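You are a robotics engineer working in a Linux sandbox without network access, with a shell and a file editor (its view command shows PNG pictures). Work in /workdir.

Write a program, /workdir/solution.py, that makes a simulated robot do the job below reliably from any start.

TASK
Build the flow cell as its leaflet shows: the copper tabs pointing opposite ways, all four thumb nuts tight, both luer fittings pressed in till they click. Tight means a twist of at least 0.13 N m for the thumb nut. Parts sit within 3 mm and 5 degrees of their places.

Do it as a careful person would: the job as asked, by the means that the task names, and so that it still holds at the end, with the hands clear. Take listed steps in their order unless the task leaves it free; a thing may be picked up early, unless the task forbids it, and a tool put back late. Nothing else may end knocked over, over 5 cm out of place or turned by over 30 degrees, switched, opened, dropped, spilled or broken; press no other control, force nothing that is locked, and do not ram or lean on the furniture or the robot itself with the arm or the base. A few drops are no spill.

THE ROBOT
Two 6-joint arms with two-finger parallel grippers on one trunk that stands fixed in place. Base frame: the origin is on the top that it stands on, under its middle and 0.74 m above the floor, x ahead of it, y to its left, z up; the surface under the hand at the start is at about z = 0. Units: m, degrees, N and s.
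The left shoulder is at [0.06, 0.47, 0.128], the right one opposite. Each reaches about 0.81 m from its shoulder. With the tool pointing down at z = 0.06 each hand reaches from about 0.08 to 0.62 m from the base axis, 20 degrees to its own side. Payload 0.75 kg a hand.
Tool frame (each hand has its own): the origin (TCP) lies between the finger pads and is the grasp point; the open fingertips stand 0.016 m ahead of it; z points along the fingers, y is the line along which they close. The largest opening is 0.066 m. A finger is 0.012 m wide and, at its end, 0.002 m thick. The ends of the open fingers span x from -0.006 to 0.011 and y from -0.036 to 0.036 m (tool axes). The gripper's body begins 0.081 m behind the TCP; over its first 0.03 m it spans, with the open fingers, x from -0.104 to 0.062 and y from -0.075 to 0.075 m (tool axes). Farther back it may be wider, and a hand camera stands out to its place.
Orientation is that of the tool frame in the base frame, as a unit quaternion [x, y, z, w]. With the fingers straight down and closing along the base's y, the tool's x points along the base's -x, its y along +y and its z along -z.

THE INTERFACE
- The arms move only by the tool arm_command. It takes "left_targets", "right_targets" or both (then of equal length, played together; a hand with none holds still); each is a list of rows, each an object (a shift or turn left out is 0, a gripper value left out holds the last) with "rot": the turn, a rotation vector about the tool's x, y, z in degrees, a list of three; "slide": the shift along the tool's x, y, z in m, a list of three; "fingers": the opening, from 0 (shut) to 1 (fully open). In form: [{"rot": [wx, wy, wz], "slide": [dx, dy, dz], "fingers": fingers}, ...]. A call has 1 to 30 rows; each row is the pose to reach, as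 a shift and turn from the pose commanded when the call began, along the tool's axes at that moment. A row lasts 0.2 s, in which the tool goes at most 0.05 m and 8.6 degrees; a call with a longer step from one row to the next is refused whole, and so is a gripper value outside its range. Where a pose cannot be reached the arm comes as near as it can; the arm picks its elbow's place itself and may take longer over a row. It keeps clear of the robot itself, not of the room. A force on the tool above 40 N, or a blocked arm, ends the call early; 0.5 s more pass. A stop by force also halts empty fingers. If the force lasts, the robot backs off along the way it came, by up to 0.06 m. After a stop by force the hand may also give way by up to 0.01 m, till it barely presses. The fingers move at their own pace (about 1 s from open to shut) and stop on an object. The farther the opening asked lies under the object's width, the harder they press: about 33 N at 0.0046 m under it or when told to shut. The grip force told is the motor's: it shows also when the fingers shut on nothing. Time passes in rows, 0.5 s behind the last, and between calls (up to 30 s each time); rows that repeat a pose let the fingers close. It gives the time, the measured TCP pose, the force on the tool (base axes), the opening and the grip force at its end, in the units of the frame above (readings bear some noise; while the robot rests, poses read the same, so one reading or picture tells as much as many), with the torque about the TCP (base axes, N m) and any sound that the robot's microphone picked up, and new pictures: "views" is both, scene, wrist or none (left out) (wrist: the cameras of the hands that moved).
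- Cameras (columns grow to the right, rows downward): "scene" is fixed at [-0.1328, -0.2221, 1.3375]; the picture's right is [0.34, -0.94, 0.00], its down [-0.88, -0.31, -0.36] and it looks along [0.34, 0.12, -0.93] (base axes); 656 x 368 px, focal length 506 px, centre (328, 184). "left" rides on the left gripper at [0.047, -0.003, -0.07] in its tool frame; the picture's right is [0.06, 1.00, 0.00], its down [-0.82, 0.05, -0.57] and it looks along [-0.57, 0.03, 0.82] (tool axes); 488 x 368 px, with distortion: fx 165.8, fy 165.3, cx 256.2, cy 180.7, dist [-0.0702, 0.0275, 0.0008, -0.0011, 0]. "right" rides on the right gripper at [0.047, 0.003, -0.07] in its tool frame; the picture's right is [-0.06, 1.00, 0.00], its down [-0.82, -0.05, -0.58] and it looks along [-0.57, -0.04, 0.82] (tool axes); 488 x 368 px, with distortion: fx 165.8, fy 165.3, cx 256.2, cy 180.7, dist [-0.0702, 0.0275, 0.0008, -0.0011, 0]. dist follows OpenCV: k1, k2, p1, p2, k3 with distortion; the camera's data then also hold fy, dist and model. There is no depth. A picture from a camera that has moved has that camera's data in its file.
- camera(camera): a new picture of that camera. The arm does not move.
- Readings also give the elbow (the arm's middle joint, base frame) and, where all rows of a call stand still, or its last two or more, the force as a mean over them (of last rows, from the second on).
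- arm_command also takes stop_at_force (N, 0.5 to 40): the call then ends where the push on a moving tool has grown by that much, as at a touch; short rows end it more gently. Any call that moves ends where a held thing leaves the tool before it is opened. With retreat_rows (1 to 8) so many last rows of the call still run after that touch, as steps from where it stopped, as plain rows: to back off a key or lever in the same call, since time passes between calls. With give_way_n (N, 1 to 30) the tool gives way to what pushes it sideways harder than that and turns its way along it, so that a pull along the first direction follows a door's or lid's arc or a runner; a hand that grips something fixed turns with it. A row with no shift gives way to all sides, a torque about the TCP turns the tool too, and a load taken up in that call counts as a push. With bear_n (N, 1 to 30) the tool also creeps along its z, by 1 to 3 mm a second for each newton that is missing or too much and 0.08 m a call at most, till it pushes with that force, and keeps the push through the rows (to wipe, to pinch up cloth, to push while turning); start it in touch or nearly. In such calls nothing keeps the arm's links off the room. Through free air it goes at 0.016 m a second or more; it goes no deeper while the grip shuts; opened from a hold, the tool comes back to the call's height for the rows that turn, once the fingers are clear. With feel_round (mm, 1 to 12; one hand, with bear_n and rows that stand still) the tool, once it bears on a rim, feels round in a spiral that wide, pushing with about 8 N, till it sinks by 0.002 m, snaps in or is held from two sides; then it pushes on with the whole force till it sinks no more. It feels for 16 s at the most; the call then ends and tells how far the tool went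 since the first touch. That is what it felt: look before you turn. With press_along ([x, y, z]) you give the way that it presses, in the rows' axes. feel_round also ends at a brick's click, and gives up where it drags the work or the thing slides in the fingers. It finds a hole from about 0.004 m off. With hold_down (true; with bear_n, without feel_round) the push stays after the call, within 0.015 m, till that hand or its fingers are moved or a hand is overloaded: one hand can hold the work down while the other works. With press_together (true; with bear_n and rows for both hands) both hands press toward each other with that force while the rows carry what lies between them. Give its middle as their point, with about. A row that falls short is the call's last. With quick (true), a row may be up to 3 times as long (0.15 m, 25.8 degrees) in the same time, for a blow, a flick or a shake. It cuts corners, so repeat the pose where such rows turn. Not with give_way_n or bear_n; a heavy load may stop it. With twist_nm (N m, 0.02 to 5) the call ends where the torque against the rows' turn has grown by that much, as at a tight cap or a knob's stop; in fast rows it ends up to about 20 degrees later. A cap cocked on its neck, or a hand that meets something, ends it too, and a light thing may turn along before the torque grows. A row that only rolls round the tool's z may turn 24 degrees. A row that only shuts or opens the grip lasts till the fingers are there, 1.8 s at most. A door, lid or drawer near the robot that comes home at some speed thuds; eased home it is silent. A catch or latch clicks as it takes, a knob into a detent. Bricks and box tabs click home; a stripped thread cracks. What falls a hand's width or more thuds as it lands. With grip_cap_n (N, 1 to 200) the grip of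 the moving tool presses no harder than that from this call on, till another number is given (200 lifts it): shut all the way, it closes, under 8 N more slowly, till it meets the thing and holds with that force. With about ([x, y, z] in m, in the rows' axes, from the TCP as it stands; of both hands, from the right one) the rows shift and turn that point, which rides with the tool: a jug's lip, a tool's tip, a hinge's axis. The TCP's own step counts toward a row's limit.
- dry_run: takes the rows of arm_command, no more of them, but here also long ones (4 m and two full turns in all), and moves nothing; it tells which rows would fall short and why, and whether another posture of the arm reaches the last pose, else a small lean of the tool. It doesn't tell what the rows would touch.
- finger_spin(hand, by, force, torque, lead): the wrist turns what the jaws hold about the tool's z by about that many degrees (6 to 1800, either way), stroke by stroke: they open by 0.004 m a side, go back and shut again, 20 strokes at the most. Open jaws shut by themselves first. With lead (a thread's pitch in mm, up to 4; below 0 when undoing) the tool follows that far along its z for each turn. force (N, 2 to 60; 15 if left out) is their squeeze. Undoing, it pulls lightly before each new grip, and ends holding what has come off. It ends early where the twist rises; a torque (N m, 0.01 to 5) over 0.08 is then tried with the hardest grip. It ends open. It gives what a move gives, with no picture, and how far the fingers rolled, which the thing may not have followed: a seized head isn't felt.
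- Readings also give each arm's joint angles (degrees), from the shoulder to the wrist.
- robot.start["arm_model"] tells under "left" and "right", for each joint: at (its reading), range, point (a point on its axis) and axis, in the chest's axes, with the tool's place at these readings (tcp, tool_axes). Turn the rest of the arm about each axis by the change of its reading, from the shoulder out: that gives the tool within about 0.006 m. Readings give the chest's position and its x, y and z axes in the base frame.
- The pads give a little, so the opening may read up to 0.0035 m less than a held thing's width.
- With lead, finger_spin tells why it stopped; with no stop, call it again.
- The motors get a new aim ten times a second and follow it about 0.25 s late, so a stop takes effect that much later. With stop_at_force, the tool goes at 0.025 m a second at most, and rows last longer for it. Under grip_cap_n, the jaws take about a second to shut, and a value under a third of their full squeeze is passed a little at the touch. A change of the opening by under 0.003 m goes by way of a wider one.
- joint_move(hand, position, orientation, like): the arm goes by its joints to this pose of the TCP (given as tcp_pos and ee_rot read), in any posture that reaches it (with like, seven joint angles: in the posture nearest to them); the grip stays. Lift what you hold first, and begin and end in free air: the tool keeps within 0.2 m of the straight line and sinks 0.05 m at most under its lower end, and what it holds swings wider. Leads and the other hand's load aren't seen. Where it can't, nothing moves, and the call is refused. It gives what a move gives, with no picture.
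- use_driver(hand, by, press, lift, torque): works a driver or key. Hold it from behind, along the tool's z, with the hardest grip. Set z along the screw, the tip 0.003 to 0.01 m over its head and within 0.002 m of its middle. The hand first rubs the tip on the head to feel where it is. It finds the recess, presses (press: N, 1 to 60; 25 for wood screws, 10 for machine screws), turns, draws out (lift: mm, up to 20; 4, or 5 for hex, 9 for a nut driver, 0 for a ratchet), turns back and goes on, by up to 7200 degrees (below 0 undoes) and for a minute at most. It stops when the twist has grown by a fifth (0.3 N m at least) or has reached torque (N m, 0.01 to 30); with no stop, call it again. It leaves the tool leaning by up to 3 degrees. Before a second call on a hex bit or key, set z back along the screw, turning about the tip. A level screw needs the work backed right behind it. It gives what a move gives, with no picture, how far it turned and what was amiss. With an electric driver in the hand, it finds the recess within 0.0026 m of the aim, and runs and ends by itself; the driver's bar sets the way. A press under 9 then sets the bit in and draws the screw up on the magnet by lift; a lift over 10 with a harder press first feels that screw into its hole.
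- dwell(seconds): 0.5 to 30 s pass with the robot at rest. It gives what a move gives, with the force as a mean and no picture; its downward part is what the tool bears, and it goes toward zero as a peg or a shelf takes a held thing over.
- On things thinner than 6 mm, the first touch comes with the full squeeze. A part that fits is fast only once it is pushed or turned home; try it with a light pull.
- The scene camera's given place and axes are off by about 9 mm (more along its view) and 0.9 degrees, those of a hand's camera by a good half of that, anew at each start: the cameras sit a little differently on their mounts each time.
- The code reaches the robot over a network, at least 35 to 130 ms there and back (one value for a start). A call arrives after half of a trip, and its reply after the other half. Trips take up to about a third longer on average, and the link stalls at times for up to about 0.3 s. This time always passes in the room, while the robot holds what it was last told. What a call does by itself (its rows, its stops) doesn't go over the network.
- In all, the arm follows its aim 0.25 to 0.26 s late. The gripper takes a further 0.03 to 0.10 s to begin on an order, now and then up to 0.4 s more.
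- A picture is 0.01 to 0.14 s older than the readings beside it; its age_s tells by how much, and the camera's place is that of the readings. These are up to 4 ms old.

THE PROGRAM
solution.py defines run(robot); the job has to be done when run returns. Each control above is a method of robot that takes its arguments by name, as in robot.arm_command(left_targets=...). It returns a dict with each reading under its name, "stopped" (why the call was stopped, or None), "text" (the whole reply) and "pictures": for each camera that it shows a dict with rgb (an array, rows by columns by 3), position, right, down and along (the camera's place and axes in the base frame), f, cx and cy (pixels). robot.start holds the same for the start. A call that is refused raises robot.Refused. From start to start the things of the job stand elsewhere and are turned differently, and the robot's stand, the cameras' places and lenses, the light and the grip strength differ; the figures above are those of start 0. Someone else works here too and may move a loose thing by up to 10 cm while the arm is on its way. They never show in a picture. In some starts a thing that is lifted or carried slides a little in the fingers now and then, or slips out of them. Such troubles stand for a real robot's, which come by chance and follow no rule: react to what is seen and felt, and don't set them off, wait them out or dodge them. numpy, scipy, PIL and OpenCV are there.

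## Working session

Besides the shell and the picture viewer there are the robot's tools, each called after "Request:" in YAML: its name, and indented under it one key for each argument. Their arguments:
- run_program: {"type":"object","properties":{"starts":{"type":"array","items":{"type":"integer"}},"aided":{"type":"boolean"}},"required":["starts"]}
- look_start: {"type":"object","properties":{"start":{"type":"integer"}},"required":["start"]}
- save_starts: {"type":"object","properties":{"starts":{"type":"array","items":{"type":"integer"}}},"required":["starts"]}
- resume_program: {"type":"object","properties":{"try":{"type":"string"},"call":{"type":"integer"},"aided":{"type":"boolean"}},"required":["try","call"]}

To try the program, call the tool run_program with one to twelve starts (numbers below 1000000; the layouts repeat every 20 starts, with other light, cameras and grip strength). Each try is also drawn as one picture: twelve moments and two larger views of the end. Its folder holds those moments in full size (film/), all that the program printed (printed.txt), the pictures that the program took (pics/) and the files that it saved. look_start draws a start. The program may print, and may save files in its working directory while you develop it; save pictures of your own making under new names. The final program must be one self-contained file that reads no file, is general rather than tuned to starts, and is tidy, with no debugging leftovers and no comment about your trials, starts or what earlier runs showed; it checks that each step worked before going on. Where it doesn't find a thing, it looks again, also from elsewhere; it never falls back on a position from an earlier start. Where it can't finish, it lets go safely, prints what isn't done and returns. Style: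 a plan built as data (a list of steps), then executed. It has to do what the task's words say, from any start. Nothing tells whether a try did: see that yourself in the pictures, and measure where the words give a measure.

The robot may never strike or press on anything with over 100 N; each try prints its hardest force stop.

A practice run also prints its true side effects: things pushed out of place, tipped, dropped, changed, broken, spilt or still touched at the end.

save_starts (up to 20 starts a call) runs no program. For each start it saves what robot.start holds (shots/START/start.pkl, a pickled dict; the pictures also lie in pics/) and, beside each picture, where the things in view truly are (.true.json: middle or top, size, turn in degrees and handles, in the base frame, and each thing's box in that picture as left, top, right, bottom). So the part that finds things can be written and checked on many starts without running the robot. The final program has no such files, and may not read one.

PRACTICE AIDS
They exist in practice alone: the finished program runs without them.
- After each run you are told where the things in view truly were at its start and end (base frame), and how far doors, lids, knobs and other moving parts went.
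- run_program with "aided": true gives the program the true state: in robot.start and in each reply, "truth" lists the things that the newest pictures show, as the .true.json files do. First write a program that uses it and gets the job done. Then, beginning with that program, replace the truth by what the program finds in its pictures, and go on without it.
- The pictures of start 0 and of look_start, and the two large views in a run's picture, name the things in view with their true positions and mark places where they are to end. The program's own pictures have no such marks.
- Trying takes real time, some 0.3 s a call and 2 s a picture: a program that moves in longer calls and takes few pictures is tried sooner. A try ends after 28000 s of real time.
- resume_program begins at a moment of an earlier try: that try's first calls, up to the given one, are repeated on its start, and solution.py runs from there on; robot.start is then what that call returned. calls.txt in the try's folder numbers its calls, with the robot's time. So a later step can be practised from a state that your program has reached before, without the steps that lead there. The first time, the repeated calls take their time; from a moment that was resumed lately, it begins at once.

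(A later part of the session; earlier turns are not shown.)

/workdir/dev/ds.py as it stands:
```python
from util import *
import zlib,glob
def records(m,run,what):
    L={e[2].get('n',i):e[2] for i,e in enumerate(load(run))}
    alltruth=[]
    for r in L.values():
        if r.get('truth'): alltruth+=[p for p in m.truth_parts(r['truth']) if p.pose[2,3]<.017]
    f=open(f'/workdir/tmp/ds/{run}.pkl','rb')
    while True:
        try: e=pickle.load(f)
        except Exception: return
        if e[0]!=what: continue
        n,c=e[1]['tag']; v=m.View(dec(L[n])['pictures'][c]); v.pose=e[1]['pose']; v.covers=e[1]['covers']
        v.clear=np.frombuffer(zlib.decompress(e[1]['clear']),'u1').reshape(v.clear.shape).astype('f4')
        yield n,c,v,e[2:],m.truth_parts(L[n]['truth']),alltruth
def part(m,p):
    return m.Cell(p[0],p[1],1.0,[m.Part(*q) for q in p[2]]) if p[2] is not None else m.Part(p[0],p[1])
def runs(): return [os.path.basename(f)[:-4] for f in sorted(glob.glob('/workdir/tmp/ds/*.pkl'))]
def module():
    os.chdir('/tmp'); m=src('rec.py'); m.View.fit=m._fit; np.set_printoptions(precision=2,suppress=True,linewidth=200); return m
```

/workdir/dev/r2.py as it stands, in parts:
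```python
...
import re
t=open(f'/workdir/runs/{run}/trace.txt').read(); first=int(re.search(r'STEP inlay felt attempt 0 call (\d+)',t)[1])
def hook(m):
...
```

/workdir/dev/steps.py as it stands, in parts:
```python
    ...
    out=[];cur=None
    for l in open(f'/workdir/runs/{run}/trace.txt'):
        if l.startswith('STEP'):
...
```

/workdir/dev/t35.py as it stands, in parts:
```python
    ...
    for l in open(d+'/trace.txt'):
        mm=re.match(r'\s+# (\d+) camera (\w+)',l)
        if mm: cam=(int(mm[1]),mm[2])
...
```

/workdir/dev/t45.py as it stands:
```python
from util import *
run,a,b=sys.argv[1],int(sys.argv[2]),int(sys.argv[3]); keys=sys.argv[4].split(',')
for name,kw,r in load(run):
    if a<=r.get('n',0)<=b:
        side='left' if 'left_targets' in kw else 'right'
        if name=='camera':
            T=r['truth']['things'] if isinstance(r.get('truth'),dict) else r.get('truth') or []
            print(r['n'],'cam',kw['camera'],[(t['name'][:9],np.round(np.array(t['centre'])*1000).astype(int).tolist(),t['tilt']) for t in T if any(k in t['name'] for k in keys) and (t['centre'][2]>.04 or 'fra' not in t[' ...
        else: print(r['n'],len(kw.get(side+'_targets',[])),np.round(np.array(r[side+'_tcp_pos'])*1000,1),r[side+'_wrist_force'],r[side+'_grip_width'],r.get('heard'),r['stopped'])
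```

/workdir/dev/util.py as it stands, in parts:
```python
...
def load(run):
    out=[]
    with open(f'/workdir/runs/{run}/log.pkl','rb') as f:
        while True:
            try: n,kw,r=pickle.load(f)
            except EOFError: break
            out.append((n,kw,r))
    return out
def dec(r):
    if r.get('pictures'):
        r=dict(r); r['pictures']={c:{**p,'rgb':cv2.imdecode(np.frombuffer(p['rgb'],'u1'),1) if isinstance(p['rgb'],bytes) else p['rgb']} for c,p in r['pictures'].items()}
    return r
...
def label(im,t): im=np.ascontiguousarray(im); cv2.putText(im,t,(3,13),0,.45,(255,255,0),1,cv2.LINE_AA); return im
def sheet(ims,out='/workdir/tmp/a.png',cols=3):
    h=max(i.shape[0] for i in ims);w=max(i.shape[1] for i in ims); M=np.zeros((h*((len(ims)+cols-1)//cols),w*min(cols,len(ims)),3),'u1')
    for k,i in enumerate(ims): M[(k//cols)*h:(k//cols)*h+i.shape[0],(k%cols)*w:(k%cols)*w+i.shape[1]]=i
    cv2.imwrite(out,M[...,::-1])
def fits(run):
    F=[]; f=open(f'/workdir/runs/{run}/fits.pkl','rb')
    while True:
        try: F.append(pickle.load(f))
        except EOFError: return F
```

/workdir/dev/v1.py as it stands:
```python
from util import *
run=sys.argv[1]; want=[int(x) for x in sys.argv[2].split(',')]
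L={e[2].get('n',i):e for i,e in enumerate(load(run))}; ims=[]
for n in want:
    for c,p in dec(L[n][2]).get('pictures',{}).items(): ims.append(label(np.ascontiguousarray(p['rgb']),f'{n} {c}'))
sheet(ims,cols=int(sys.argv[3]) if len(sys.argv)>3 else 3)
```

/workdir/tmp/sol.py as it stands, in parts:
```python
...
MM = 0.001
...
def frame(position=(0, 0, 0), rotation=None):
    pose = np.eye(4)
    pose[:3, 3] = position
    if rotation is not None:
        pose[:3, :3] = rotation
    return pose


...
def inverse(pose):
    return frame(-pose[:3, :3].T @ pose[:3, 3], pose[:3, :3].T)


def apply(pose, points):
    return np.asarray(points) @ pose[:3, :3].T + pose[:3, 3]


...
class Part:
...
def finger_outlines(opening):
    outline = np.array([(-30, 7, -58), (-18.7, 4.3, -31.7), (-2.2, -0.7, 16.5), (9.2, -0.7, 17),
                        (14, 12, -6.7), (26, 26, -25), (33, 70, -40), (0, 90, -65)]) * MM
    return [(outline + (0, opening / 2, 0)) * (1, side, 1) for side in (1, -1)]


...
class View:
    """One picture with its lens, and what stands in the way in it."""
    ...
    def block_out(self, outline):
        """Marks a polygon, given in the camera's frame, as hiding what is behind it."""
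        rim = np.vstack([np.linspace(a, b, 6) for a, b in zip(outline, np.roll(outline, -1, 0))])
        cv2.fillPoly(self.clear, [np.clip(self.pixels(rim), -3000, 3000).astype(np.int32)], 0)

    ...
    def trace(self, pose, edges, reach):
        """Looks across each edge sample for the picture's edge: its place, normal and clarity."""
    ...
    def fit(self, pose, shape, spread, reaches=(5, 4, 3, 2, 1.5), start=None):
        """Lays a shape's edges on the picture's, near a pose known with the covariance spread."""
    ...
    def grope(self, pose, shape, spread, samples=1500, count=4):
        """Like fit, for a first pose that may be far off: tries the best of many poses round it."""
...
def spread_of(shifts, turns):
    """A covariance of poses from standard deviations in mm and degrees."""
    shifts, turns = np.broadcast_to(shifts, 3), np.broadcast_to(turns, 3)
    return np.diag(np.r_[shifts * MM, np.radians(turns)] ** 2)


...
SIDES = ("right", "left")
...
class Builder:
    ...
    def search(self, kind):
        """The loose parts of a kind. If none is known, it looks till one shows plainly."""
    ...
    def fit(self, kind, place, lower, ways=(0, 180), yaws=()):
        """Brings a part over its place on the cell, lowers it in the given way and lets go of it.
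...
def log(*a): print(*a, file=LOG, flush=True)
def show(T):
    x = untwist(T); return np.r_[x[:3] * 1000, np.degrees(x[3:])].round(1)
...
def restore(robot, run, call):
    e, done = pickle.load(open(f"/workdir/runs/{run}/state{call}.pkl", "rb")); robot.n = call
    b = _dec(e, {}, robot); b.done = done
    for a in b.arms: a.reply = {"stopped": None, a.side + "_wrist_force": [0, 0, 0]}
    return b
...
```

```bash
cd /workdir/dev; cat > t48.py <<'E'
from util import *
import glob,re
np.set_printoptions(precision=1,suppress=True,linewidth=200)
for p in sorted(glob.glob('/workdir/runs/0[23]*/log.pkl')):
    run=p.split('/')[-2]
    if run<'027': continue
    tr=open(f'/workdir/runs/{run}/trace.txt').read()
    m=re.search(r'STEP inlay felt attempt 0.*?(?=\nSTEP)',tr,re.S)
    if not m: continue
    s=m.group(0); tilt=re.findall(r'CHOICE felt (\w+) \S+ tilt (\d+)',s)
    if 'tips' not in s or not tilt: print(run,'no tips'); continue
    pre,post=s.split('   tips')[:2]
    cams=[int(re.findall(r'# (\d+) camera',pre)[-1])]+[int(x) for x in re.findall(r'# (\d+) camera (?:left|right)',post)][:1]
    misses=[re.findall(r'miss \[(.*?)\]',pre)[-1]]+re.findall(r'miss \[(.*?)\]',post)[:1]
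    L={e[2].get('n',i):e[2] for i,e in enumerate(load(run))}
    out=f"{run} {tilt[-1][0][0]}{tilt[-1][1]:>2} dips {post.count('   dip')} tips {float(post.split()[0]):.1f}"
    for n,mi in zip(cams,misses):
        T=L[n].get('truth')
        if not T: continue
        T=T['things'] if isinstance(T,dict) else T
        f=[t for t in T if 'felt' in t['name']]; fr=sorted([t for t in T if 'frame' in t['name']],key=lambda t:-t['centre'][2])
        if not f or not fr: continue
        f,fr=f[0],fr[0]; a=np.radians(fr['yaw']); d=(np.array(f['centre'])-fr['centre'])*1000
        mi=np.array(mi.split(),float)
        out+=f" | true {d[0]*np.cos(a)+d[1]*np.sin(a):4.1f} {-d[0]*np.sin(a)+d[1]*np.cos(a):4.1f} {d[2]-7.5:4.1f} yaw {(f['yaw']-fr['yaw']+90)%180-90:4.1f} tilt {f['tilt']} seen {mi}"
    print(out.replace('  ',' '))
E
python3 t48.py | cut -c1-200
```

```text
032_start228 no tips
037_start405 r 0 dips 1 tips 4.6 | true 0.0 0.0 5.5 yaw 1.0 tilt 1 seen [ 0.7 -0.4 -0.2 -0.2 -0.2 0.4] | true 0.0 0.0 -4.5 yaw 0.0 tilt 1 seen [ 0.4 0.3 -4.8 0.1 -0.4 -0. ]
037_start407 r 0 dips 2 tips 4.3 | true 0.3 1.0 5.5 yaw 0.0 tilt 1 seen [-0.2 -0.3 -0.3 0.2 -0.2 0.2] | true 0.7 -1.2 0.5 yaw 0.0 tilt 0 seen [-0.6 1.4 -0.6 0.5 0. -0. ]
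037_start411 r 0 dips 1 tips 1.7 | true -0.2 1.0 6.5 yaw 1.0 tilt 3 seen [ 0.4 -0.3 0.3 -0.4 -0.  0.2] | true 0.0 -0.0 -0.5 yaw 0.0 tilt 3 seen [-0.5 -0. -1. -0.9 -1.7 0.1]
037_start412 r 0 dips 1 tips 4.9 | true 1.0 0.1 7.5 yaw -1.0 tilt 1 seen [ 0.1 -0.5 0.6 -0.4 -0.1 0. ] | true -0.0 0.0 -3.5 yaw 0.0 tilt 1 seen [ 0.2 -0.7 -5.1 -0.6 2.8 -0.1]
037_start413 r 0 dips 1 tips 4.0 | true 1.1 0.9 6.5 yaw 0.0 tilt 4 seen [ 0.2 -1.  0.5 -0.1 -0.2 0.1] | true 0.0 0.0 -3.5 yaw 0.0 tilt 5 seen [ 0.4 0.1 -3.8 -0.1 -0.1 0. ]
037_start414 r 0 dips 8 tips 3.8 | true 1.2 0.7 7.5 yaw 1.0 tilt 5 seen [-0.3 -0.5 1. -0.1 -0.3 0.5] | true 0.2 1.0 -0.5 yaw 0.0 tilt 5 seen [-0.8 -0.1 -0.4 -1.6 0.6 -0.4]
037_start415 r 0 dips 1 tips 3.7 | true 0.0 -0.0 6.5 yaw 0.0 tilt 1 seen [ 0.4 -0.6 -0. -0.4 -0.3 -0.2] | true 0.6 -0.8 -2.5 yaw 0.0 tilt 1 seen [-0.  0.4 -3.7 0. -0.3 0.1]
037_start416 r 0 dips 1 tips 5.2 | true 1.1 0.9 5.5 yaw 0.0 tilt 1 seen [-0.5 -0.6 -0.9 -0.3 -0.1 0.2] | true 0.0 0.0 -3.5 yaw 0.0 tilt 1 seen [ 0.3 0.1 -4.9 -0.1 0.1 0.1]
037_start417 r 0 dips 1 tips 4.3 | true -0.6 1.3 7.5 yaw -1.0 tilt 1 seen [ 0.5 -0.7 0.7 0. -0.1 -0.1] | true -0.6 1.3 -3.5 yaw -1.0 tilt 0 seen [ 0.1 -0.5 -4.5 0. -0.1 -0. ]
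037_start418 r 0 dips 1 tips 3.7 | true -0.0 0.0 5.5 yaw 0.0 tilt 0 seen [ 0.1 0.2 -0.3 -0.1 -0.1 0.1] | true -0.0 0.0 -3.5 yaw 0.0 tilt 0 seen [-0.1 0. -3.5 -0. -0.  0. ]
037_start419 r 0 dips 1 tips 3.8 | true 0.0 0.0 7.5 yaw 0.0 tilt 2 seen [ 0.6 -0.2 1.5 -0.1 -0.3 0.1] | true 0.9 -1.1 -2.5 yaw 0.0 tilt 1 seen [ 0.1 0.7 -4. -0.3 0.2 -0.2]
```

```bash
cd /workdir/dev; cat > t49.py <<'E'
import glob,re,numpy as np
for p in sorted(glob.glob('/workdir/runs/0[23]*/trace.txt')):
    run=p.split('/')[-2]
    if run<'029': continue
    tr=open(p).read()
    for m in re.finditer(r'STEP inlay felt attempt (\d).*?(?=\nSTEP)',tr,re.S):
        s=m.group(0); tilt=re.findall(r'CHOICE felt (\w+) \S+ tilt (\d+)',s)
        if 'tips' not in s: continue
        pre,post=s.split('   tips')[:2]
        n=post.count('   dip')
        if n<2 and m.group(1)=='0': print(run[-3:],end=' '); continue
        ms=[np.array(x.split(),float) for x in re.findall(r'miss \[(.*?)\]',post)]
        print(f"\n{run} a{m.group(1)} {tilt[-1:] } tips {float(post.split()[0]):.1f}",' '.join(f'({x[0]:.1f} {x[1]:.1f} z{x[2]:.1f} t{np.hypot(x[3],x[4]):.0f})' for x in ms))
E
python3 t49.py | cut -c1-260; python3 - <<'E'
from util import *
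L={e[2].get('n',i):e for i,e in enumerate(load('037_start414'))}; ims=[]
for n in (213,222,224,226,228,238):
    p=dec(L[n][2])['pictures']['right']['rgb'][90:230,170:340]
    ims.append(label(cv2.resize(((p/255.)**.7*255).astype('u1'),None,fx=3,fy=3,interpolation=cv2.INTER_CUBIC),str(n)))
sheet(ims,cols=3)
E
```

```text
205 
030_start206 a0 [('right', '0')] tips 4.1 (-0.3 -1.3 z-0.8 t0) (0.3 0.7 z-4.5 t0)

030_start207 a0 [('right', '0')] tips 4.0 (-0.4 0.9 z-0.7 t0) (0.3 0.4 z-3.8 t0)
211 212 213 
030_start214 a0 [('right', '0')] tips 3.5 (1.9 0.2 z-0.7 t1) (0.8 0.6 z-1.6 t1) (-0.1 -0.5 z-2.8 t1)
215 216 
030_start217 a1 [('right', '0')] tips 4.4 (-0.6 -1.1 z-1.1 t0) (0.2 0.2 z-4.6 t0)

030_start218 a0 [('right', '0')] tips 4.8 (-0.8 -1.7 z-0.6 t0) (-0.6 -1.1 z-0.1 t2) (1.9 -0.5 z-0.1 t0) (1.6 0.8 z0.3 t0) (-0.4 0.5 z-3.9 t0)
219 
032_start220 a0 [] tips 6.0 (0.5 -0.6 z-5.3 t5) (-0.8 -0.3 z-1.1 t0) (1.2 -1.3 z-1.2 t0) (0.6 -0.4 z-4.0 t4) (-0.9 -0.0 z-0.3 t1) (-1.7 -0.9 z0.9 t0) (-0.4 -0.0 z0.8 t4) (4.0 -0.8 z1.4 t2)

032_start220 a1 [] tips 3.9 (2.2 -0.2 z-0.8 t1) (0.3 0.9 z-2.7 t2)

032_start221 a0 [] tips 2.8 (-0.9 -0.4 z3.3 t3) (-1.1 -1.9 z8.1 t6) (-1.6 -7.7 z6.8 t1) (4.5 -1.2 z2.3 t9) (-0.9 0.8 z0.1 t1) (0.8 2.8 z0.0 t1) (-2.5 3.7 z3.8 t3) (3.9 0.1 z-1.4 t3)

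032_start221 a1 [] tips 2.8 (0.9 0.6 z-3.4 t0)
300 
033_start301 a0 [('right', '0')] tips 4.4 (0.1 -0.9 z-0.4 t0) (-0.0 -0.2 z-3.9 t0)
302 304 
033_start305 a0 [('right', '0')] tips 4.6 (0.1 0.8 z-1.4 t0) (-1.1 1.2 z-0.8 t0) (-1.0 -0.6 z-1.0 t0) (0.6 -0.3 z-5.0 t0)
306 
033_start308 a0 [('right', '0')] tips 3.7 (-0.4 -0.1 z-1.7 t1) (-0.3 -0.2 z-1.6 t0) (-0.3 -0.7 z-1.4 t4) (3.5 2.4 z4.1 t7) (-0.1 -0.1 z-1.5 t1) (0.0 -1.2 z-1.0 t5) (-0.5 0.8 z-1.7 t1) (-0.6 -1.0 z-1.7 t0)

033_start308 a1 [] tips 2.5 (1.4 -0.8 z1.3 t1) (-1.3 -0.3 z2.0 t0) (-0.7 -0.7 z-0.8 t2)
309 
033_start310 a0 [('right', '0')] tips 5.6 (0.8 1.1 z-1.0 t0) (0.3 0.1 z-5.6 t0)
314 
033_start317 a0 [('right', '0')] tips 3.7 (-0.8 -0.1 z0.8 t4) (4.4 0.6 z-0.9 t3) (1.0 -0.1 z-0.8 t0) (0.4 0.3 z-2.0 t0)
405 
037_start407 a0 [('right', '0')] tips 4.3 (-0.6 1.4 z-0.6 t0) (0.3 -0.2 z-4.0 t0)
411 412 413 
037_start414 a0 [('right', '0')] tips 3.8 (-0.8 -0.1 z-0.4 t2) (-0.2 0.4 z-0.8 t7) (3.2 0.1 z-1.6 t1) (-0.9 1.2 z-0.0 t1) (-0.7 -0.3 z-1.0 t0) (-1.0 0.3 z2.5 t6) (3.0 0.6 z-0.5 t2) (2.6 0.6 z-0.7 t1)
415 416 417 418 419 
```

View /workdir/tmp/a.png

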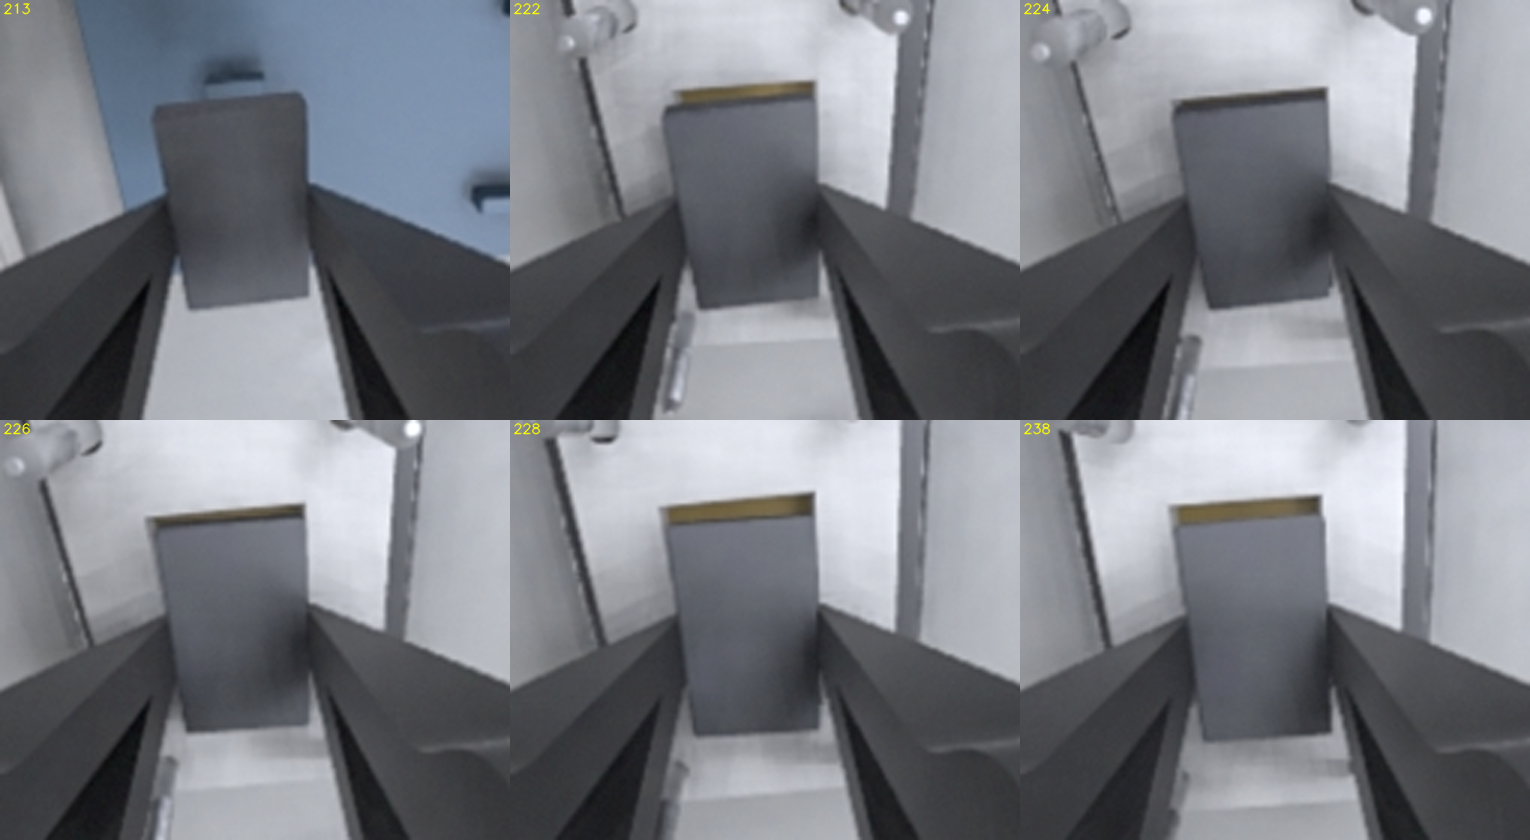

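```bash
cd /workdir; sed -n 130,262p src/b_shapes.py; grep -n "load\|grope" runs/037_start414/trace.txt | awk -F: '$1>340 && $1<450' | cut -c1-110 | head -30
```

```text
    """The edges on the upper side of a part."""
    z = HEIGHT[kind]
    if kind == "nut":
        return np.vstack([circle((0, 0), z, NUT_RADIUS, 36), circle((0, 0), z, 2.6 * MM, 14)])
    if kind == "luer":
        return circle((0, 0), LUER_SHOULDER, LUER_RADIUS, 24)
    if kind in TOPPLED:
        return toppled_edges(kind, np.array([0, 0, 1.0]))
    if kind == "felt":
        return rectangle(FELT, z)
    return np.vstack([rectangle(PLATE, z), markings(kind)])


def markings(kind):
    """The holes, the window and the tab of a plate."""
    z = HEIGHT[kind]
    edges = [circle(rod, z, 3 * MM, 12) for rod in RODS]
    if kind in ("gasket", "frame"):
        edges.append(rectangle(WINDOW, z))
    elif kind != "membrane":
        edges += [circle(port, z, 1.9 * MM, 8) for port in PORTS]
    return np.vstack(edges + [tab_edges()] * (kind == "copper"))


def tab_edges():
    tab = rectangle(np.array([10, 8]) * MM, HEIGHT["copper"], x=55 * MM)
    return np.vstack([tab[tab[:, 0] > 46 * MM], circle((57.5 * MM, 0), HEIGHT["copper"], 2 * MM, 8)])


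def inset(kind, points):
    """How far points lie inside a part's outline as seen from above; below zero outside."""
    def box(half, x=0.0):
        return (half - np.abs(points - (x, 0))).min(-1)

    if kind in (*ROUND, "leaning nut"):
        return width_of(kind) / 2 - np.linalg.norm(points, axis=-1)
    if kind == "felt":
        return box(FELT)
    if kind in TOPPLED:
        return np.max([box(((top - bottom) / 2, radius), tipped(kind)[0, 3] - (top + bottom) / 2)
                       for radius, bottom, top in PROFILES[name_of(kind)]], 0)
    if kind == "cell":
        return np.minimum(box(SLAB), -box(PLATE + 2 * MM))
    if kind == "copper":
        return np.maximum(box(PLATE), box(np.array([20, 8]) * MM, 45 * MM))
    return np.minimum(box(PLATE), -box(WINDOW)) if kind in ("gasket", "frame") else box(PLATE)


def hidden(points, eye, pose, half):
    """Which points a box hides from the eye."""
    local = inverse(pose)
    start = apply(local, points)
    way = apply(local, eye) - start
    way[np.abs(way) < 1e-9] = 1e-9
    ends = np.stack([(-half - start) / way, (half - start) / way])
    enter, leave = ends.min(0).max(1), ends.max(0).min(1)
    return (enter < leave) & (leave > 0) & (enter < 1)


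def solid(half, bottom, top, middle=(0, 0)):
    """A box as its pose and half sizes."""
    return frame((*middle, (bottom + top) / 2)), np.r_[half, (top - bottom) / 2]


def unhidden(edges, eye, boxes):
    for pose, half in boxes:
        edges = edges[~hidden(edges[:, :3], eye, pose, half)]
    return edges


def luer_edges(eye, aloft):
    middle, top, thin = np.zeros(2), HEIGHT["luer"], np.full(2, 2.4 * MM)
    stem = np.vstack([near_arc(1.8 * MM, 0, eye, 14), barrel(middle, 1.8 * MM, 0, LUER_STEM, eye, 6)])
    stem = unhidden(stem, eye, [solid(np.full(2, LUER_RADIUS), LUER_STEM - 0.5 * MM, top)])
    foot = near_arc(LUER_RADIUS, LUER_STEM, eye, 24)
    rim = unhidden(top_face("luer"), eye, [solid(thin, LUER_SHOULDER, top)])
    return np.vstack([weighted(stem, 1 if aloft else 0.3), foot, rim,
                      barrel(middle, LUER_RADIUS, LUER_STEM, LUER_SHOULDER, eye, 8),
                      barrel(middle, 2.1 * MM, LUER_SHOULDER + 1 * MM, top - 1 * MM, eye, 3, 0.7),
                      circle(middle, top, 2.1 * MM, 10, 0.5)])


def toppled_edges(kind, eye):
    """The edges of a toppled nut that show from the eye; of a luer, only its outline."""
    pose, profile, middle = tipped(kind), PROFILES[name_of(kind)], np.zeros(2)
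    eye, is_nut = apply(inverse(pose), eye), name_of(kind) == "nut"
    edges = [circle(middle, z, 2.6 * MM, 14) for z in (0, HEIGHT["nut"]) if is_nut]
    for radius, bottom, top in profile:
        edges.append(barrel(middle, radius, bottom, top, eye, int((top - bottom) / (1.4 * MM))))
        edges += [circle(middle, z, radius, int(radius / (0.25 * MM)), 0.6) for z in (bottom, top)]
    edges = np.vstack(edges)
    steps = np.arange(0 if is_nut else -25, 25, 0.5)[:, None] * MM
    rays = edges[:, None, :3] + unit(eye - edges[:, :3])[:, None] * steps
    out, z = np.linalg.norm(rays[..., :2], axis=2), rays[..., 2]
    for radius, bottom, top in profile - np.array([0.3, -0.2, 0.2]) * MM:
        edges[((out < radius) & (z > bottom) & (z < top)).any(1), 6] = 0
    return placed(pose, edges[edges[:, 6] > 0])


@dataclass(eq=False)
class Part:
    kind: str
    pose: np.ndarray
    score: float = 1.0

    def faces(self):
        """Flat outlines by which to search for the part."""
        return [top_face(self.kind)]

    def edges(self, eye, aloft=False):
        """The edges that show from an eye point, both in the part's frame."""
        top = HEIGHT[self.kind]
        if self.kind == "nut":
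            return np.vstack([top_face("nut"), near_arc(NUT_RADIUS, 4 * MM, eye, 36, 0.2),
                              barrel(np.zeros(2), NUT_RADIUS, 5 * MM, top, eye, 4, 0.5)])
        if self.kind == "luer":
            return luer_edges(eye, aloft)
        if self.kind in TOPPLED:
            return toppled_edges(self.kind, eye)
        if self.kind == "felt":
            return block(FELT, 0, top, eye, aloft)
        edges = block(PLATE, 0, top, eye, aloft)
        if self.kind == "copper":
            edges = edges[(edges[:, 0] < 44 * MM) | (np.abs(edges[:, 1]) > 9 * MM)]
        return np.vstack([edges, markings(self.kind)])

    def outline(self, eye):
        """The edges that show while the part is in the fingers."""
        return self.edges(eye, aloft=True)

    def boxes(self):
        """Boxes that hold the part, in its frame."""
        lengths = {**dict.fromkeys(PLATES, PLATE[0]), "felt": FELT[0], "lying luer": 15 * MM}
350:   load 0.93 0.64 [ 0.2 -0.1  0.2 -0.   0.   0. ]
352:   load 0.96 0.64 [ 0.1 -0.   0.1 -0.  -0.   0. ]
356:   load 0.96 0.64 [-0.   0.1  0.  -0.1 -0.  -0.1]
360:   load 0.93 0.64 [-0.  -0.1  0.1 -0.   0.   0.1]
366:   load 1.0 0.64 [-0.  -0.1  0.1 -0.   0.   0.1]
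373:   grope 0.5 1.0
374:   load 1.0 0.61 [-1.3  0.3  1.9 -1.6  0.6 -0.1]
380:   grope 0.7 1.0
381:   load 1.0 0.64 [-0.3 -0.   0.8  0.4 -7.5  0.3]
387:   grope 0.59 1.0
388:   load 1.0 0.66 [ 2.2 -0.1 -1.5  0.1  0.9 -1.1]
394:   grope 0.69 1.0
395:   load 1.0 0.68 [-1.4 -0.2  0.5  0.4 -0.9  0.2]
401:   load 0.88 0.59 [-0.2  0.1  0.2 -0.  -0.1  0. ]
407:   grope 0.68 1.0
408:   load 1.0 0.64 [-1.7  0.7  3.4  0.1 -6.   0.3]
414:   grope 0.57 1.0
415:   load 1.0 0.61 [ 2.8 -0.8 -3.7 -0.1  1.4 -0.3]
421:   load 1.0 0.61 [-0.  -0.1  0.1 -0.  -0.   0. ]
431:   load 1.0 0.61 [-0.   0.   0.1 -0.  -0.   0. ]
433:   load 1.0 0.61 [-0.1 -0.   0.1 -0.  -0.   0. ]
439:   load 1.0 0.61 [-0.1  0.   0.1 -0.  -0.   0. ]
445:   load 1.0 0.61 [-0.   0.   0.1 -0.  -0.   0. ]
```

```bash
cd /workdir/dev; python3 t45.py 037_start414 238 245 felt,frame,membr | cut -c1-240; python3 v1.py 037_start414 238,240,242,244 2
```

```text
238 cam right [('membrane ', [137, -239, 42], 0), ('flow fram', [137, -239, 46], 0), ('carbon fe', [140, -238, 53], 4)]
239 cam scene [('membrane ', [137, -239, 42], 0), ('flow fram', [137, -239, 46], 0), ('carbon fe', [140, -238, 53], 4)]
240 cam right [('membrane ', [137, -239, 42], 0), ('flow fram', [137, -239, 46], 0), ('carbon fe', [140, -238, 53], 4)]
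241 9 [ 161.2 -118.2  156.9] [-1.0, -6.4, -3.2] 0.0252 None None
242 cam right [('membrane ', [161, -131, 132], 3), ('flow fram', [161, -131, 137], 3), ('carbon fe', [164, -130, 144], 3)]
243 7 [ 205.5 -273.5  161.2] [3.2, 4.3, 0.2] 0.0252 None None
244 cam right [('membrane ', [184, -63, 4], 3), ('flow fram', [203, -285, 141], 2), ('carbon fe', [205, -284, 148], 4)]
245 8 [  77.2 -124.7  155.9] [-0.8, -4.8, -2.5] 0.0252 None None
```

View /workdir/tmp/a.png

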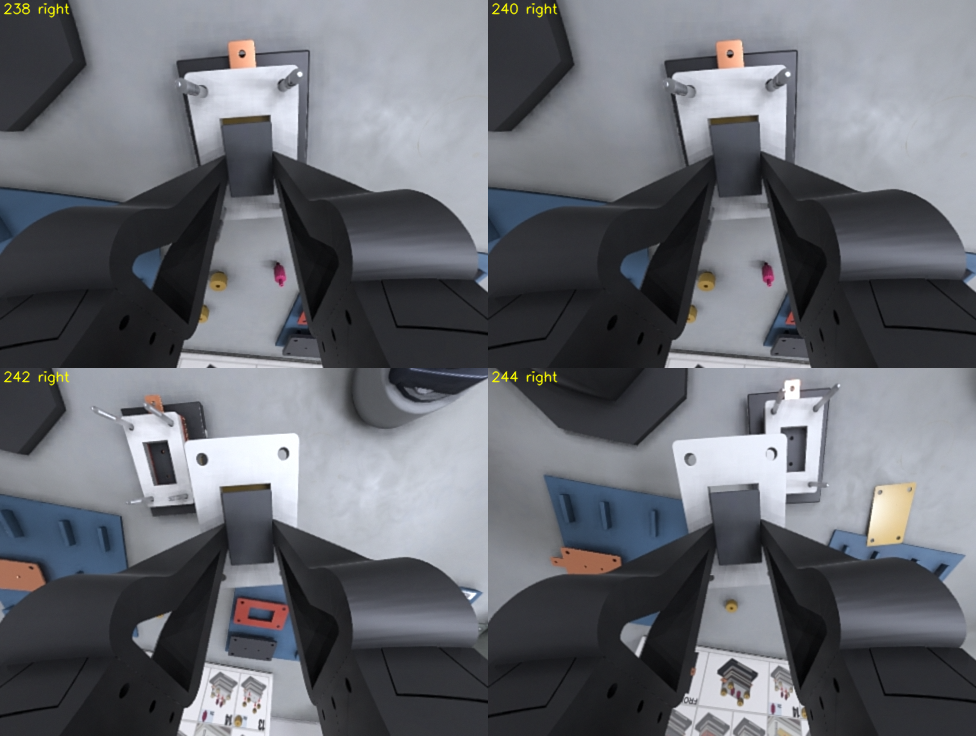

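```bash
cd /workdir/dev; cat > t50.py <<'E'
from util import *
import ds,glob,re
M=ds.module(); globals().update({k:v for k,v in vars(M).items() if not k.startswith('_') and k not in('load','fits')})
np.set_printoptions(precision=1,suppress=True,linewidth=200)
def pivoting(s,turn,h=5.5*MM):
    S=spread_of(s,(0.3,turn,0.3)); J=np.eye(6); J[0,4]=-h; return J@S@J.T
for p in sorted(glob.glob('/workdir/runs/037*/log.pkl')):
    run=p.split('/')[-2]
    tr=open(f'/workdir/runs/{run}/trace.txt').read()
    m=re.search(r'STEP inlay felt attempt 0.*?(?=\nSTEP)',tr,re.S)
    if not m: continue
    cams=[int(a) for a in re.findall(r'# (\d+) camera \w+\n(?:   grope.*\n)?   load',m.group(0))]
    L={e[2].get('n',i):e[2] for i,e in enumerate(load(run))}
    try: F=fits(run)
    except Exception as e: print(run,e); continue
    first=[f for f in F if f[0] and f[0][0]==cams[0] and f[1]=='felt'][0]; side=first[0][1]
    st=dec(L[0]); b=restore(None or type('R',(),{})(),run,int(re.search(r'call (\d+)',m.group(0)).group(1))); arm=b.arms[SIDES.index(side)]
    pose0=pose=first[2]; shape=Part('felt',np.eye(4)).outline; out=run[-3:]
    for n in cams[:16 if run[-3:]=='414' else 6]:
        v=View(dec(L[n])['pictures'][side])
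        for o in finger_outlines(.0254): v.block_out(apply(inverse(arm.mount),o))
        T=L[n]['truth']; T=T['things'] if isinstance(T,dict) else T; t=[t for t in T if 'felt' in t['name']][0]
        f=v.grope(pose,shape,pivoting(float(sys.argv[1]),float(sys.argv[2])),300) if len(sys.argv)>3 else v.fit(pose,shape,pivoting(float(sys.argv[1]),float(sys.argv[2])),(3,2,1.5,1.5))
        pose=f.pose; d=show(inverse(pose0@frame((0,0,5.5*MM)))@pose@frame((0,0,5.5*MM)))
        out+=f" |T{t['tilt']} p{d[4]:.1f} x{d[0]:.1f} z{d[2]:.1f} s{f.support:.2f}"
    print(out)
E
python3 t50.py 0.25 3; echo; python3 t50.py 0.5 4 g
```

```text
405 |T1 p-0.1 x0.0 z-0.0 s1.00 |T1 p-0.0 x0.1 z-0.0 s1.00 |T1 p-0.3 x0.1 z-0.1 s1.00 |T1 p-0.2 x0.1 z-0.1 s0.97 |T1 p-0.2 x0.1 z-0.1 s1.00 |T1 p0.5 x0.2 z-0.0 s0.86
407 |T2 p0.3 x-0.5 z-0.1 s1.00 |T1 p0.8 x-0.6 z-0.2 s1.00 |T1 p0.4 x-0.7 z-0.2 s1.00 |T1 p0.3 x-0.7 z-0.2 s1.00 |T1 p0.9 x-0.6 z-0.1 s1.00 |T0 p-0.5 x-1.0 z-0.1 s0.93
411 |T4 p-1.2 x-0.4 z-0.0 s0.63 |T5 p-2.2 x-0.7 z0.1 s0.88 |T4 p-2.9 x-0.8 z0.2 s0.97 |T3 p-3.4 x-0.8 z0.2 s0.82 |T3 p-3.1 x-0.9 z0.3 s0.82 |T3 p-3.7 x-1.3 z0.3 s0.78
412 |T0 p2.4 x-0.3 z-0.2 s1.00 |T0 p1.4 x-0.5 z-0.4 s1.00 |T1 p1.4 x-0.5 z-0.4 s0.96 |T1 p0.9 x-0.7 z-0.5 s1.00 |T1 p1.3 x-0.6 z-0.5 s0.86 |T1 p3.1 x-0.2 z-0.4 s0.97
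413 |T5 p-0.8 x0.4 z0.2 s0.96 |T6 p-0.7 x0.6 z0.3 s1.00 |T5 p-0.3 x0.6 z0.3 s1.00 |T5 p-1.9 x0.7 z0.3 s0.84 |T4 p-0.1 x0.6 z0.4 s1.00 |T5 p-0.0 x0.7 z0.4 s1.00
414 |T6 p-0.4 x0.2 z0.2 s0.96 |T6 p-0.5 x0.3 z0.3 s1.00 |T6 p-0.6 x0.3 z0.3 s1.00 |T5 p0.3 x0.2 z0.4 s0.93 |T5 p0.3 x0.2 z0.5 s0.96 |T5 p-1.3 x-0.3 z0.5 s0.79 |T7 p-6.4 x-0.1 z0.6 s0.69 |T5 p-10.8 x0.3 z0.7 s0.86 |T2 p-7.1 x0.2 z0.7 s0.69 |T1 p-6.2 x0.3 z0.7 s0.72 |T3 p-9.6 x0.5 z0.8 s0.86 |T1 p-13.0 x0.3 z1.0 s0.96 |T4 p-14.2 x0.2 z1.3 s0.86
415 |T1 p1.0 x-0.4 z-0.2 s0.93 |T1 p1.0 x-0.4 z-0.3 s0.93 |T1 p0.8 x-0.4 z-0.3 s0.87 |T1 p0.5 x-0.4 z-0.3 s0.98 |T1 p0.3 x-0.5 z-0.3 s0.96 |T1 p-0.6 x-0.9 z-0.3 s0.87
416 |T1 p2.9 x-0.3 z-0.2 s1.00 |T1 p2.6 x-0.3 z-0.3 s0.90 |T1 p2.1 x-0.3 z-0.2 s0.86 |T1 p2.1 x-0.5 z-0.3 s1.00 |T1 p2.9 x-0.3 z-0.3 s0.97 |T1 p3.1 x-0.2 z-0.3 s1.00
417 |T0 p1.1 x-0.2 z-0.1 s0.88 |T0 p0.8 x-0.2 z-0.2 s0.90 |T1 p0.7 x-0.3 z-0.2 s0.86 |T1 p0.8 x-0.3 z-0.2 s1.00 |T1 p0.6 x-0.4 z-0.2 s0.90 |T0 p-0.7 x-0.7 z-0.2 s0.86
418 |T1 p0.8 x0.0 z0.0 s1.00 |T0 p0.9 x0.1 z-0.0 s1.00 |T0 p1.2 x0.1 z-0.1 s1.00 |T0 p1.0 x0.0 z-0.1 s1.00 |T0 p0.8 x-0.0 z-0.0 s0.87 |T0 p0.4 x-0.1 z-0.0 s1.00
419 |T2 p0.1 x0.2 z-0.1 s1.00 |T2 p0.2 x0.3 z-0.2 s1.00 |T1 p-0.1 x0.3 z-0.3 s0.97 |T2 p-0.7 x0.2 z-0.4 s0.90 |T2 p-0.1 x0.2 z-0.4 s1.00 |T1 p0.3 x0.3 z-0.3 s0.97

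405 |T1 p-0.1 x0.0 z-0.1 s1.00 |T1 p-0.1 x0.1 z-0.1 s1.00 |T1 p-0.6 x0.2 z-0.3 s1.00 |T1 p-0.4 x0.2 z-0.3 s0.97 |T1 p-0.3 x0.1 z-0.1 s1.00 |T1 p0.9 x0.2 z0.1 s0.93
407 |T2 p0.0 x-0.5 z-0.2 s1.00 |T1 p0.7 x-0.7 z-0.2 s1.00 |T1 p0.3 x-0.6 z-0.3 s1.00 |T1 p0.3 x-0.7 z-0.2 s1.00 |T1 p-2.6 x-2.0 z0.4 s0.96 |T0 p-0.2 x-1.3 z0.6 s0.93
411 |T4 p-0.5 x-0.8 z0.7 s0.95 |T5 p0.1 x-0.9 z1.2 s0.94 |T4 p-0.6 x-1.0 z1.3 s1.00 |T3 p0.3 x-1.0 z1.7 s1.00 |T3 p0.5 x-1.1 z1.8 s1.00 |T3 p-0.8 x-1.9 z2.2 s0.99
412 |T0 p1.4 x-0.5 z-0.4 s1.00 |T0 p0.5 x-0.5 z-0.7 s1.00 |T1 p0.9 x-0.5 z-0.7 s0.96 |T1 p0.3 x-0.6 z-0.8 s1.00 |T1 p5.8 x0.7 z-0.5 s1.00 |T1 p3.4 x0.1 z-0.7 s0.97
413 |T5 p-0.6 x0.5 z0.3 s1.00 |T6 p-0.4 x0.7 z0.3 s1.00 |T5 p-0.2 x0.7 z0.3 s1.00 |T5 p-6.9 x0.6 z0.8 s0.87 |T4 p-0.1 x0.4 z0.7 s0.96 |T5 p0.2 x0.6 z0.6 s0.96
414 |T6 p-0.1 x0.2 z0.5 s0.96 |T6 p0.2 x0.2 z0.7 s1.00 |T6 p-0.1 x0.2 z0.6 s1.00 |T5 p1.2 x0.1 z1.0 s0.93 |T5 p1.6 x0.0 z1.2 s1.00 |T5 p-0.2 x-0.8 z1.5 s0.96 |T7 p-7.0 x-1.7 z2.2 s1.00 |T5 p-6.4 x-0.0 z2.2 s1.00 |T2 p-6.3 x-1.0 z2.2 s1.00 |T1 p-6.4 x-1.5 z2.8 s1.00 |T3 p-6.8 x-0.9 z3.2 s0.81 |T1 p-9.9 x-0.4 z3.0 s1.00 |T4 p-11.1 x-0.5 z2.9 s1.00
415 |T1 p0.5 x-0.4 z-0.4 s0.93 |T1 p0.8 x-0.4 z-0.4 s0.97 |T1 p1.2 x-0.4 z-0.2 s1.00 |T1 p0.5 x-0.5 z-0.3 s0.98 |T1 p0.3 x-0.5 z-0.3 s0.96 |T1 p0.7 x-1.0 z0.4 s1.00
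416 |T1 p2.2 x-0.3 z-0.5 s1.00 |T1 p1.5 x-0.2 z-0.8 s1.00 |T1 p0.3 x-0.2 z-1.1 s0.93 |T1 p0.1 x-0.3 z-1.3 s1.00 |T1 p5.5 x1.0 z-1.1 s1.00 |T1 p2.4 x0.1 z-1.0 s1.00
417 |T0 p-0.2 x-0.3 z-0.4 s0.86 |T0 p-1.1 x-0.2 z-0.9 s0.93 |T1 p-1.8 x-0.2 z-1.2 s1.00 |T1 p-0.5 x-0.2 z-0.8 s1.00 |T1 p-0.9 x-0.3 z-0.8 s0.90 |T0 p-1.9 x-0.7 z-0.5 s0.86
418 |T1 p0.8 x0.1 z0.0 s1.00 |T0 p0.9 x0.1 z-0.1 s1.00 |T0 p1.0 x0.1 z-0.2 s1.00 |T0 p0.9 x0.0 z-0.1 s1.00 |T0 p5.1 x1.2 z-0.1 s0.95 |T0 p1.1 x0.0 z0.1 s1.00
419 |T2 p-0.2 x0.3 z-0.3 s1.00 |T2 p-0.3 x0.4 z-0.5 s1.00 |T1 p-0.6 x0.4 z-0.6 s1.00 |T2 p-1.1 x0.3 z-0.6 s0.90 |T2 p-0.3 x0.3 z-0.4 s1.00 |T1 p0.4 x0.3 z-0.2 s1.00
```

```bash
cd /workdir/dev; sed -i 's/S=spread_of(s,(0.3,turn,0.3)); J=np.eye(6); J\[0,4\]=-h;/S=spread_of(s,(turn,turn,0.5)); J=np.eye(6); J[0,4]=-h; J[1,3]=h;/; s/p{d\[4\]:.1f} x/r{d[3]:.1f} p{d[4]:.1f} x/; s/else 6\]/else 5]/' t50.py; python3 t50.py 0.3 4 | cut -c1-330; grep -n "learn felt\|learn cell\|learn frame" /workdir/runs/037_start414/trace.txt | sed -n '/felt/,$p' | head -8 | cut -c1-200;  grep -n "learn felt\|learn cell\|learn frame" /workdir/runs/037_start413/trace.txt | sed -n '/felt/,$p' | head -6 | cut -c1-200
```

```text
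405 |T1 r0.4 p-0.1 x0.0 z-0.1 s1.00 |T1 r1.1 p-0.1 x0.1 z-0.1 s1.00 |T1 r0.7 p-0.4 x0.1 z-0.2 s1.00 |T1 r0.6 p-0.3 x0.2 z-0.2 s0.97 |T1 r1.1 p-0.3 x0.2 z-0.2 s1.00
407 |T2 r2.0 p0.3 x-0.5 z-0.1 s1.00 |T1 r0.9 p0.8 x-0.6 z-0.2 s1.00 |T1 r0.8 p0.3 x-0.7 z-0.2 s1.00 |T1 r0.3 p0.3 x-0.7 z-0.2 s1.00 |T1 r0.4 p1.0 x-0.6 z-0.1 s1.00
411 |T4 r-3.7 p-2.2 x-0.6 z0.0 s0.76 |T5 r-4.6 p-2.6 x-0.8 z0.2 s0.89 |T4 r-4.7 p-2.4 x-0.8 z0.4 s1.00 |T3 r-4.7 p-2.4 x-0.9 z0.5 s0.85 |T3 r-5.1 p-2.1 x-0.9 z0.6 s0.86
412 |T0 r-0.5 p2.3 x-0.3 z-0.3 s1.00 |T0 r-0.0 p1.2 x-0.5 z-0.5 s1.00 |T1 r0.3 p1.3 x-0.5 z-0.5 s0.96 |T1 r-0.2 p0.8 x-0.6 z-0.6 s1.00 |T1 r0.2 p1.2 x-0.6 z-0.5 s0.86
413 |T5 r-3.8 p-0.6 x0.6 z0.2 s1.00 |T6 r-4.9 p-0.2 x0.7 z0.3 s1.00 |T5 r-4.2 p-0.5 x0.7 z0.3 s1.00 |T5 r-4.8 p-4.9 x0.7 z0.4 s0.89 |T4 r-5.0 p-0.1 x0.6 z0.4 s1.00
414 |T6 r-4.3 p-0.8 x0.2 z0.2 s1.00 |T6 r-4.9 p-0.5 x0.3 z0.4 s1.00 |T6 r-5.5 p-0.2 x0.3 z0.4 s1.00 |T5 r-5.6 p0.1 x0.2 z0.5 s0.96 |T5 r-4.9 p0.1 x0.2 z0.6 s1.00 |T5 r-4.9 p-2.0 x-0.4 z0.6 s0.86 |T7 r-2.5 p-6.2 x-0.1 z0.8 s0.83 |T5 r-1.0 p-9.6 x0.3 z0.9 s0.93 |T2 r-0.7 p-5.6 x0.2 z1.0 s0.66 |T1 r-0.6 p-3.2 x0.8 z1.1 s0.86 |T3 r-
415 |T1 r1.9 p1.0 x-0.4 z-0.2 s0.93 |T1 r1.5 p1.1 x-0.4 z-0.3 s0.93 |T1 r1.2 p0.8 x-0.4 z-0.3 s0.87 |T1 r1.3 p0.6 x-0.5 z-0.3 s0.98 |T1 r0.7 p0.4 x-0.5 z-0.2 s0.96
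416 |T1 r-0.1 p2.8 x-0.3 z-0.2 s1.00 |T1 r-0.3 p2.5 x-0.3 z-0.3 s0.97 |T1 r1.9 p1.0 x-0.3 z-0.4 s0.83 |T1 r0.3 p1.5 x-0.4 z-0.5 s1.00 |T1 r-0.2 p2.4 x-0.3 z-0.6 s0.93
417 |T0 r1.0 p0.6 x-0.3 z-0.2 s0.88 |T0 r1.3 p0.1 x-0.2 z-0.4 s0.93 |T1 r1.1 p-0.2 x-0.2 z-0.5 s1.00 |T1 r0.6 p0.4 x-0.3 z-0.4 s1.00 |T1 r1.2 p0.0 x-0.3 z-0.4 s0.90
418 |T1 r0.5 p0.9 x0.0 z0.0 s1.00 |T0 r0.2 p0.9 x0.1 z-0.0 s1.00 |T0 r-0.2 p1.1 x0.1 z-0.1 s1.00 |T0 r0.2 p1.0 x0.0 z-0.1 s1.00 |T0 r0.5 p0.8 x0.0 z-0.0 s0.86
419 |T2 r1.6 p0.0 x0.2 z-0.1 s1.00 |T2 r2.1 p0.2 x0.3 z-0.2 s1.00 |T1 r1.8 p-0.2 x0.3 z-0.3 s0.97 |T2 r1.6 p-0.7 x0.2 z-0.4 s0.93 |T2 r1.5 p-0.2 x0.2 z-0.3 s1.00
332:   learn felt 0.96 1.0 innov [ 0.3 -0.  -1.   0.1  0.  -1.4] offs [-0.4  0.1 -0.2 -2.1  3.3  0.6] sd [0.6 0.2 1.3]
336:   learn felt 0.96 1.0 innov [ 0.2  0.5  0.4 -0.2  0.  -0.1] offs [-0.4  0.1 -0.2 -2.   3.4  0.5] sd [0.3 0.1 0.6]
353:   learn cell 0.91 1.0 innov [-0.7 -0.4  0.6 -0.1 -0.3 -0. ] offs [-0.5  0.2 -0.2 -1.9  3.4  0.5] sd [0.1 0.4 0.4]
357:   learn cell 0.99 0.73 innov [ 0.6  0.1  0.1  0.2  0.1 -0.1] offs [-0.4  0.2 -0.1 -1.9  3.4  0.3] sd [0.1 0.1 0.4]
361:   learn frame 0.99 0.35 innov [ 0.  -0.   0.4  0.  -0.  -0.2] offs [-0.4  0.2 -0.1 -1.9  3.4  0.3] sd [0.1 0.1 0.3]
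367:   learn frame 1.0 0.36 innov [ 0.1 -0.  -0.2 -0.1  0.2 -0. ] offs [-0.3  0.2 -0.1 -2.   3.3  0.3] sd [0.1 0.1 0.2]
375:   learn frame 0.96 0.3 innov [ 0.2  0.2 -0.2 -0.   0.  -0. ] offs [-0.3  0.1  0.  -2.   3.3  0.3] sd [0.1 0.1 0.1]
382:   learn frame 0.96 0.3 innov [ 0.1 -0.1 -0.1 -0.  -0.   0. ] offs [-0.3  0.   0.  -2.   3.3  0.4] sd [0.1 0.1 0.1]
321:   learn felt 1.0 1.0 innov [ 0.6  0.  -0.7  0.1  0.1  0. ] offs [ 0.1  0.1 -0.5 -0.8  0.4 -0.1] sd [0.5 0.2 1.1]
325:   learn felt 0.95 1.0 innov [ 0.2  0.1  0.6 -0.1  0.  -0.3] offs [ 0.1  0.2 -0.4 -0.7  0.4 -0.1] sd [0.4 0.1 0.6]
349:   learn cell 0.91 1.0 innov [ 2.5 -2.4 -0.  -0.  -0.  -0.8] offs [ 0.1  0.2 -0.4 -0.7  0.4 -0.1] sd [0.1 0.4 0.5]
353:   learn cell 0.96 0.74 innov [ 0.6  0.7  0.8  0.2 -0.  -0.1] offs [ 0.1  0.3 -0.5 -0.8  0.3 -0.2] sd [0.1 0.1 0.4]
357:   learn frame 0.96 0.28 innov [ 0.3 -0.6 -0.  -0.  -0.  -0.2] offs [ 0.1  0.3 -0.4 -0.8  0.3 -0.2] sd [0.2 0.1 0.3]
364:   learn frame 1.0 0.3 innov [-0.1  0.2 -0.4 -0.   0.1  0. ] offs [ 0.1  0.2 -0.5 -0.8  0.3 -0.2] sd [0.1 0.1 0.2]
```

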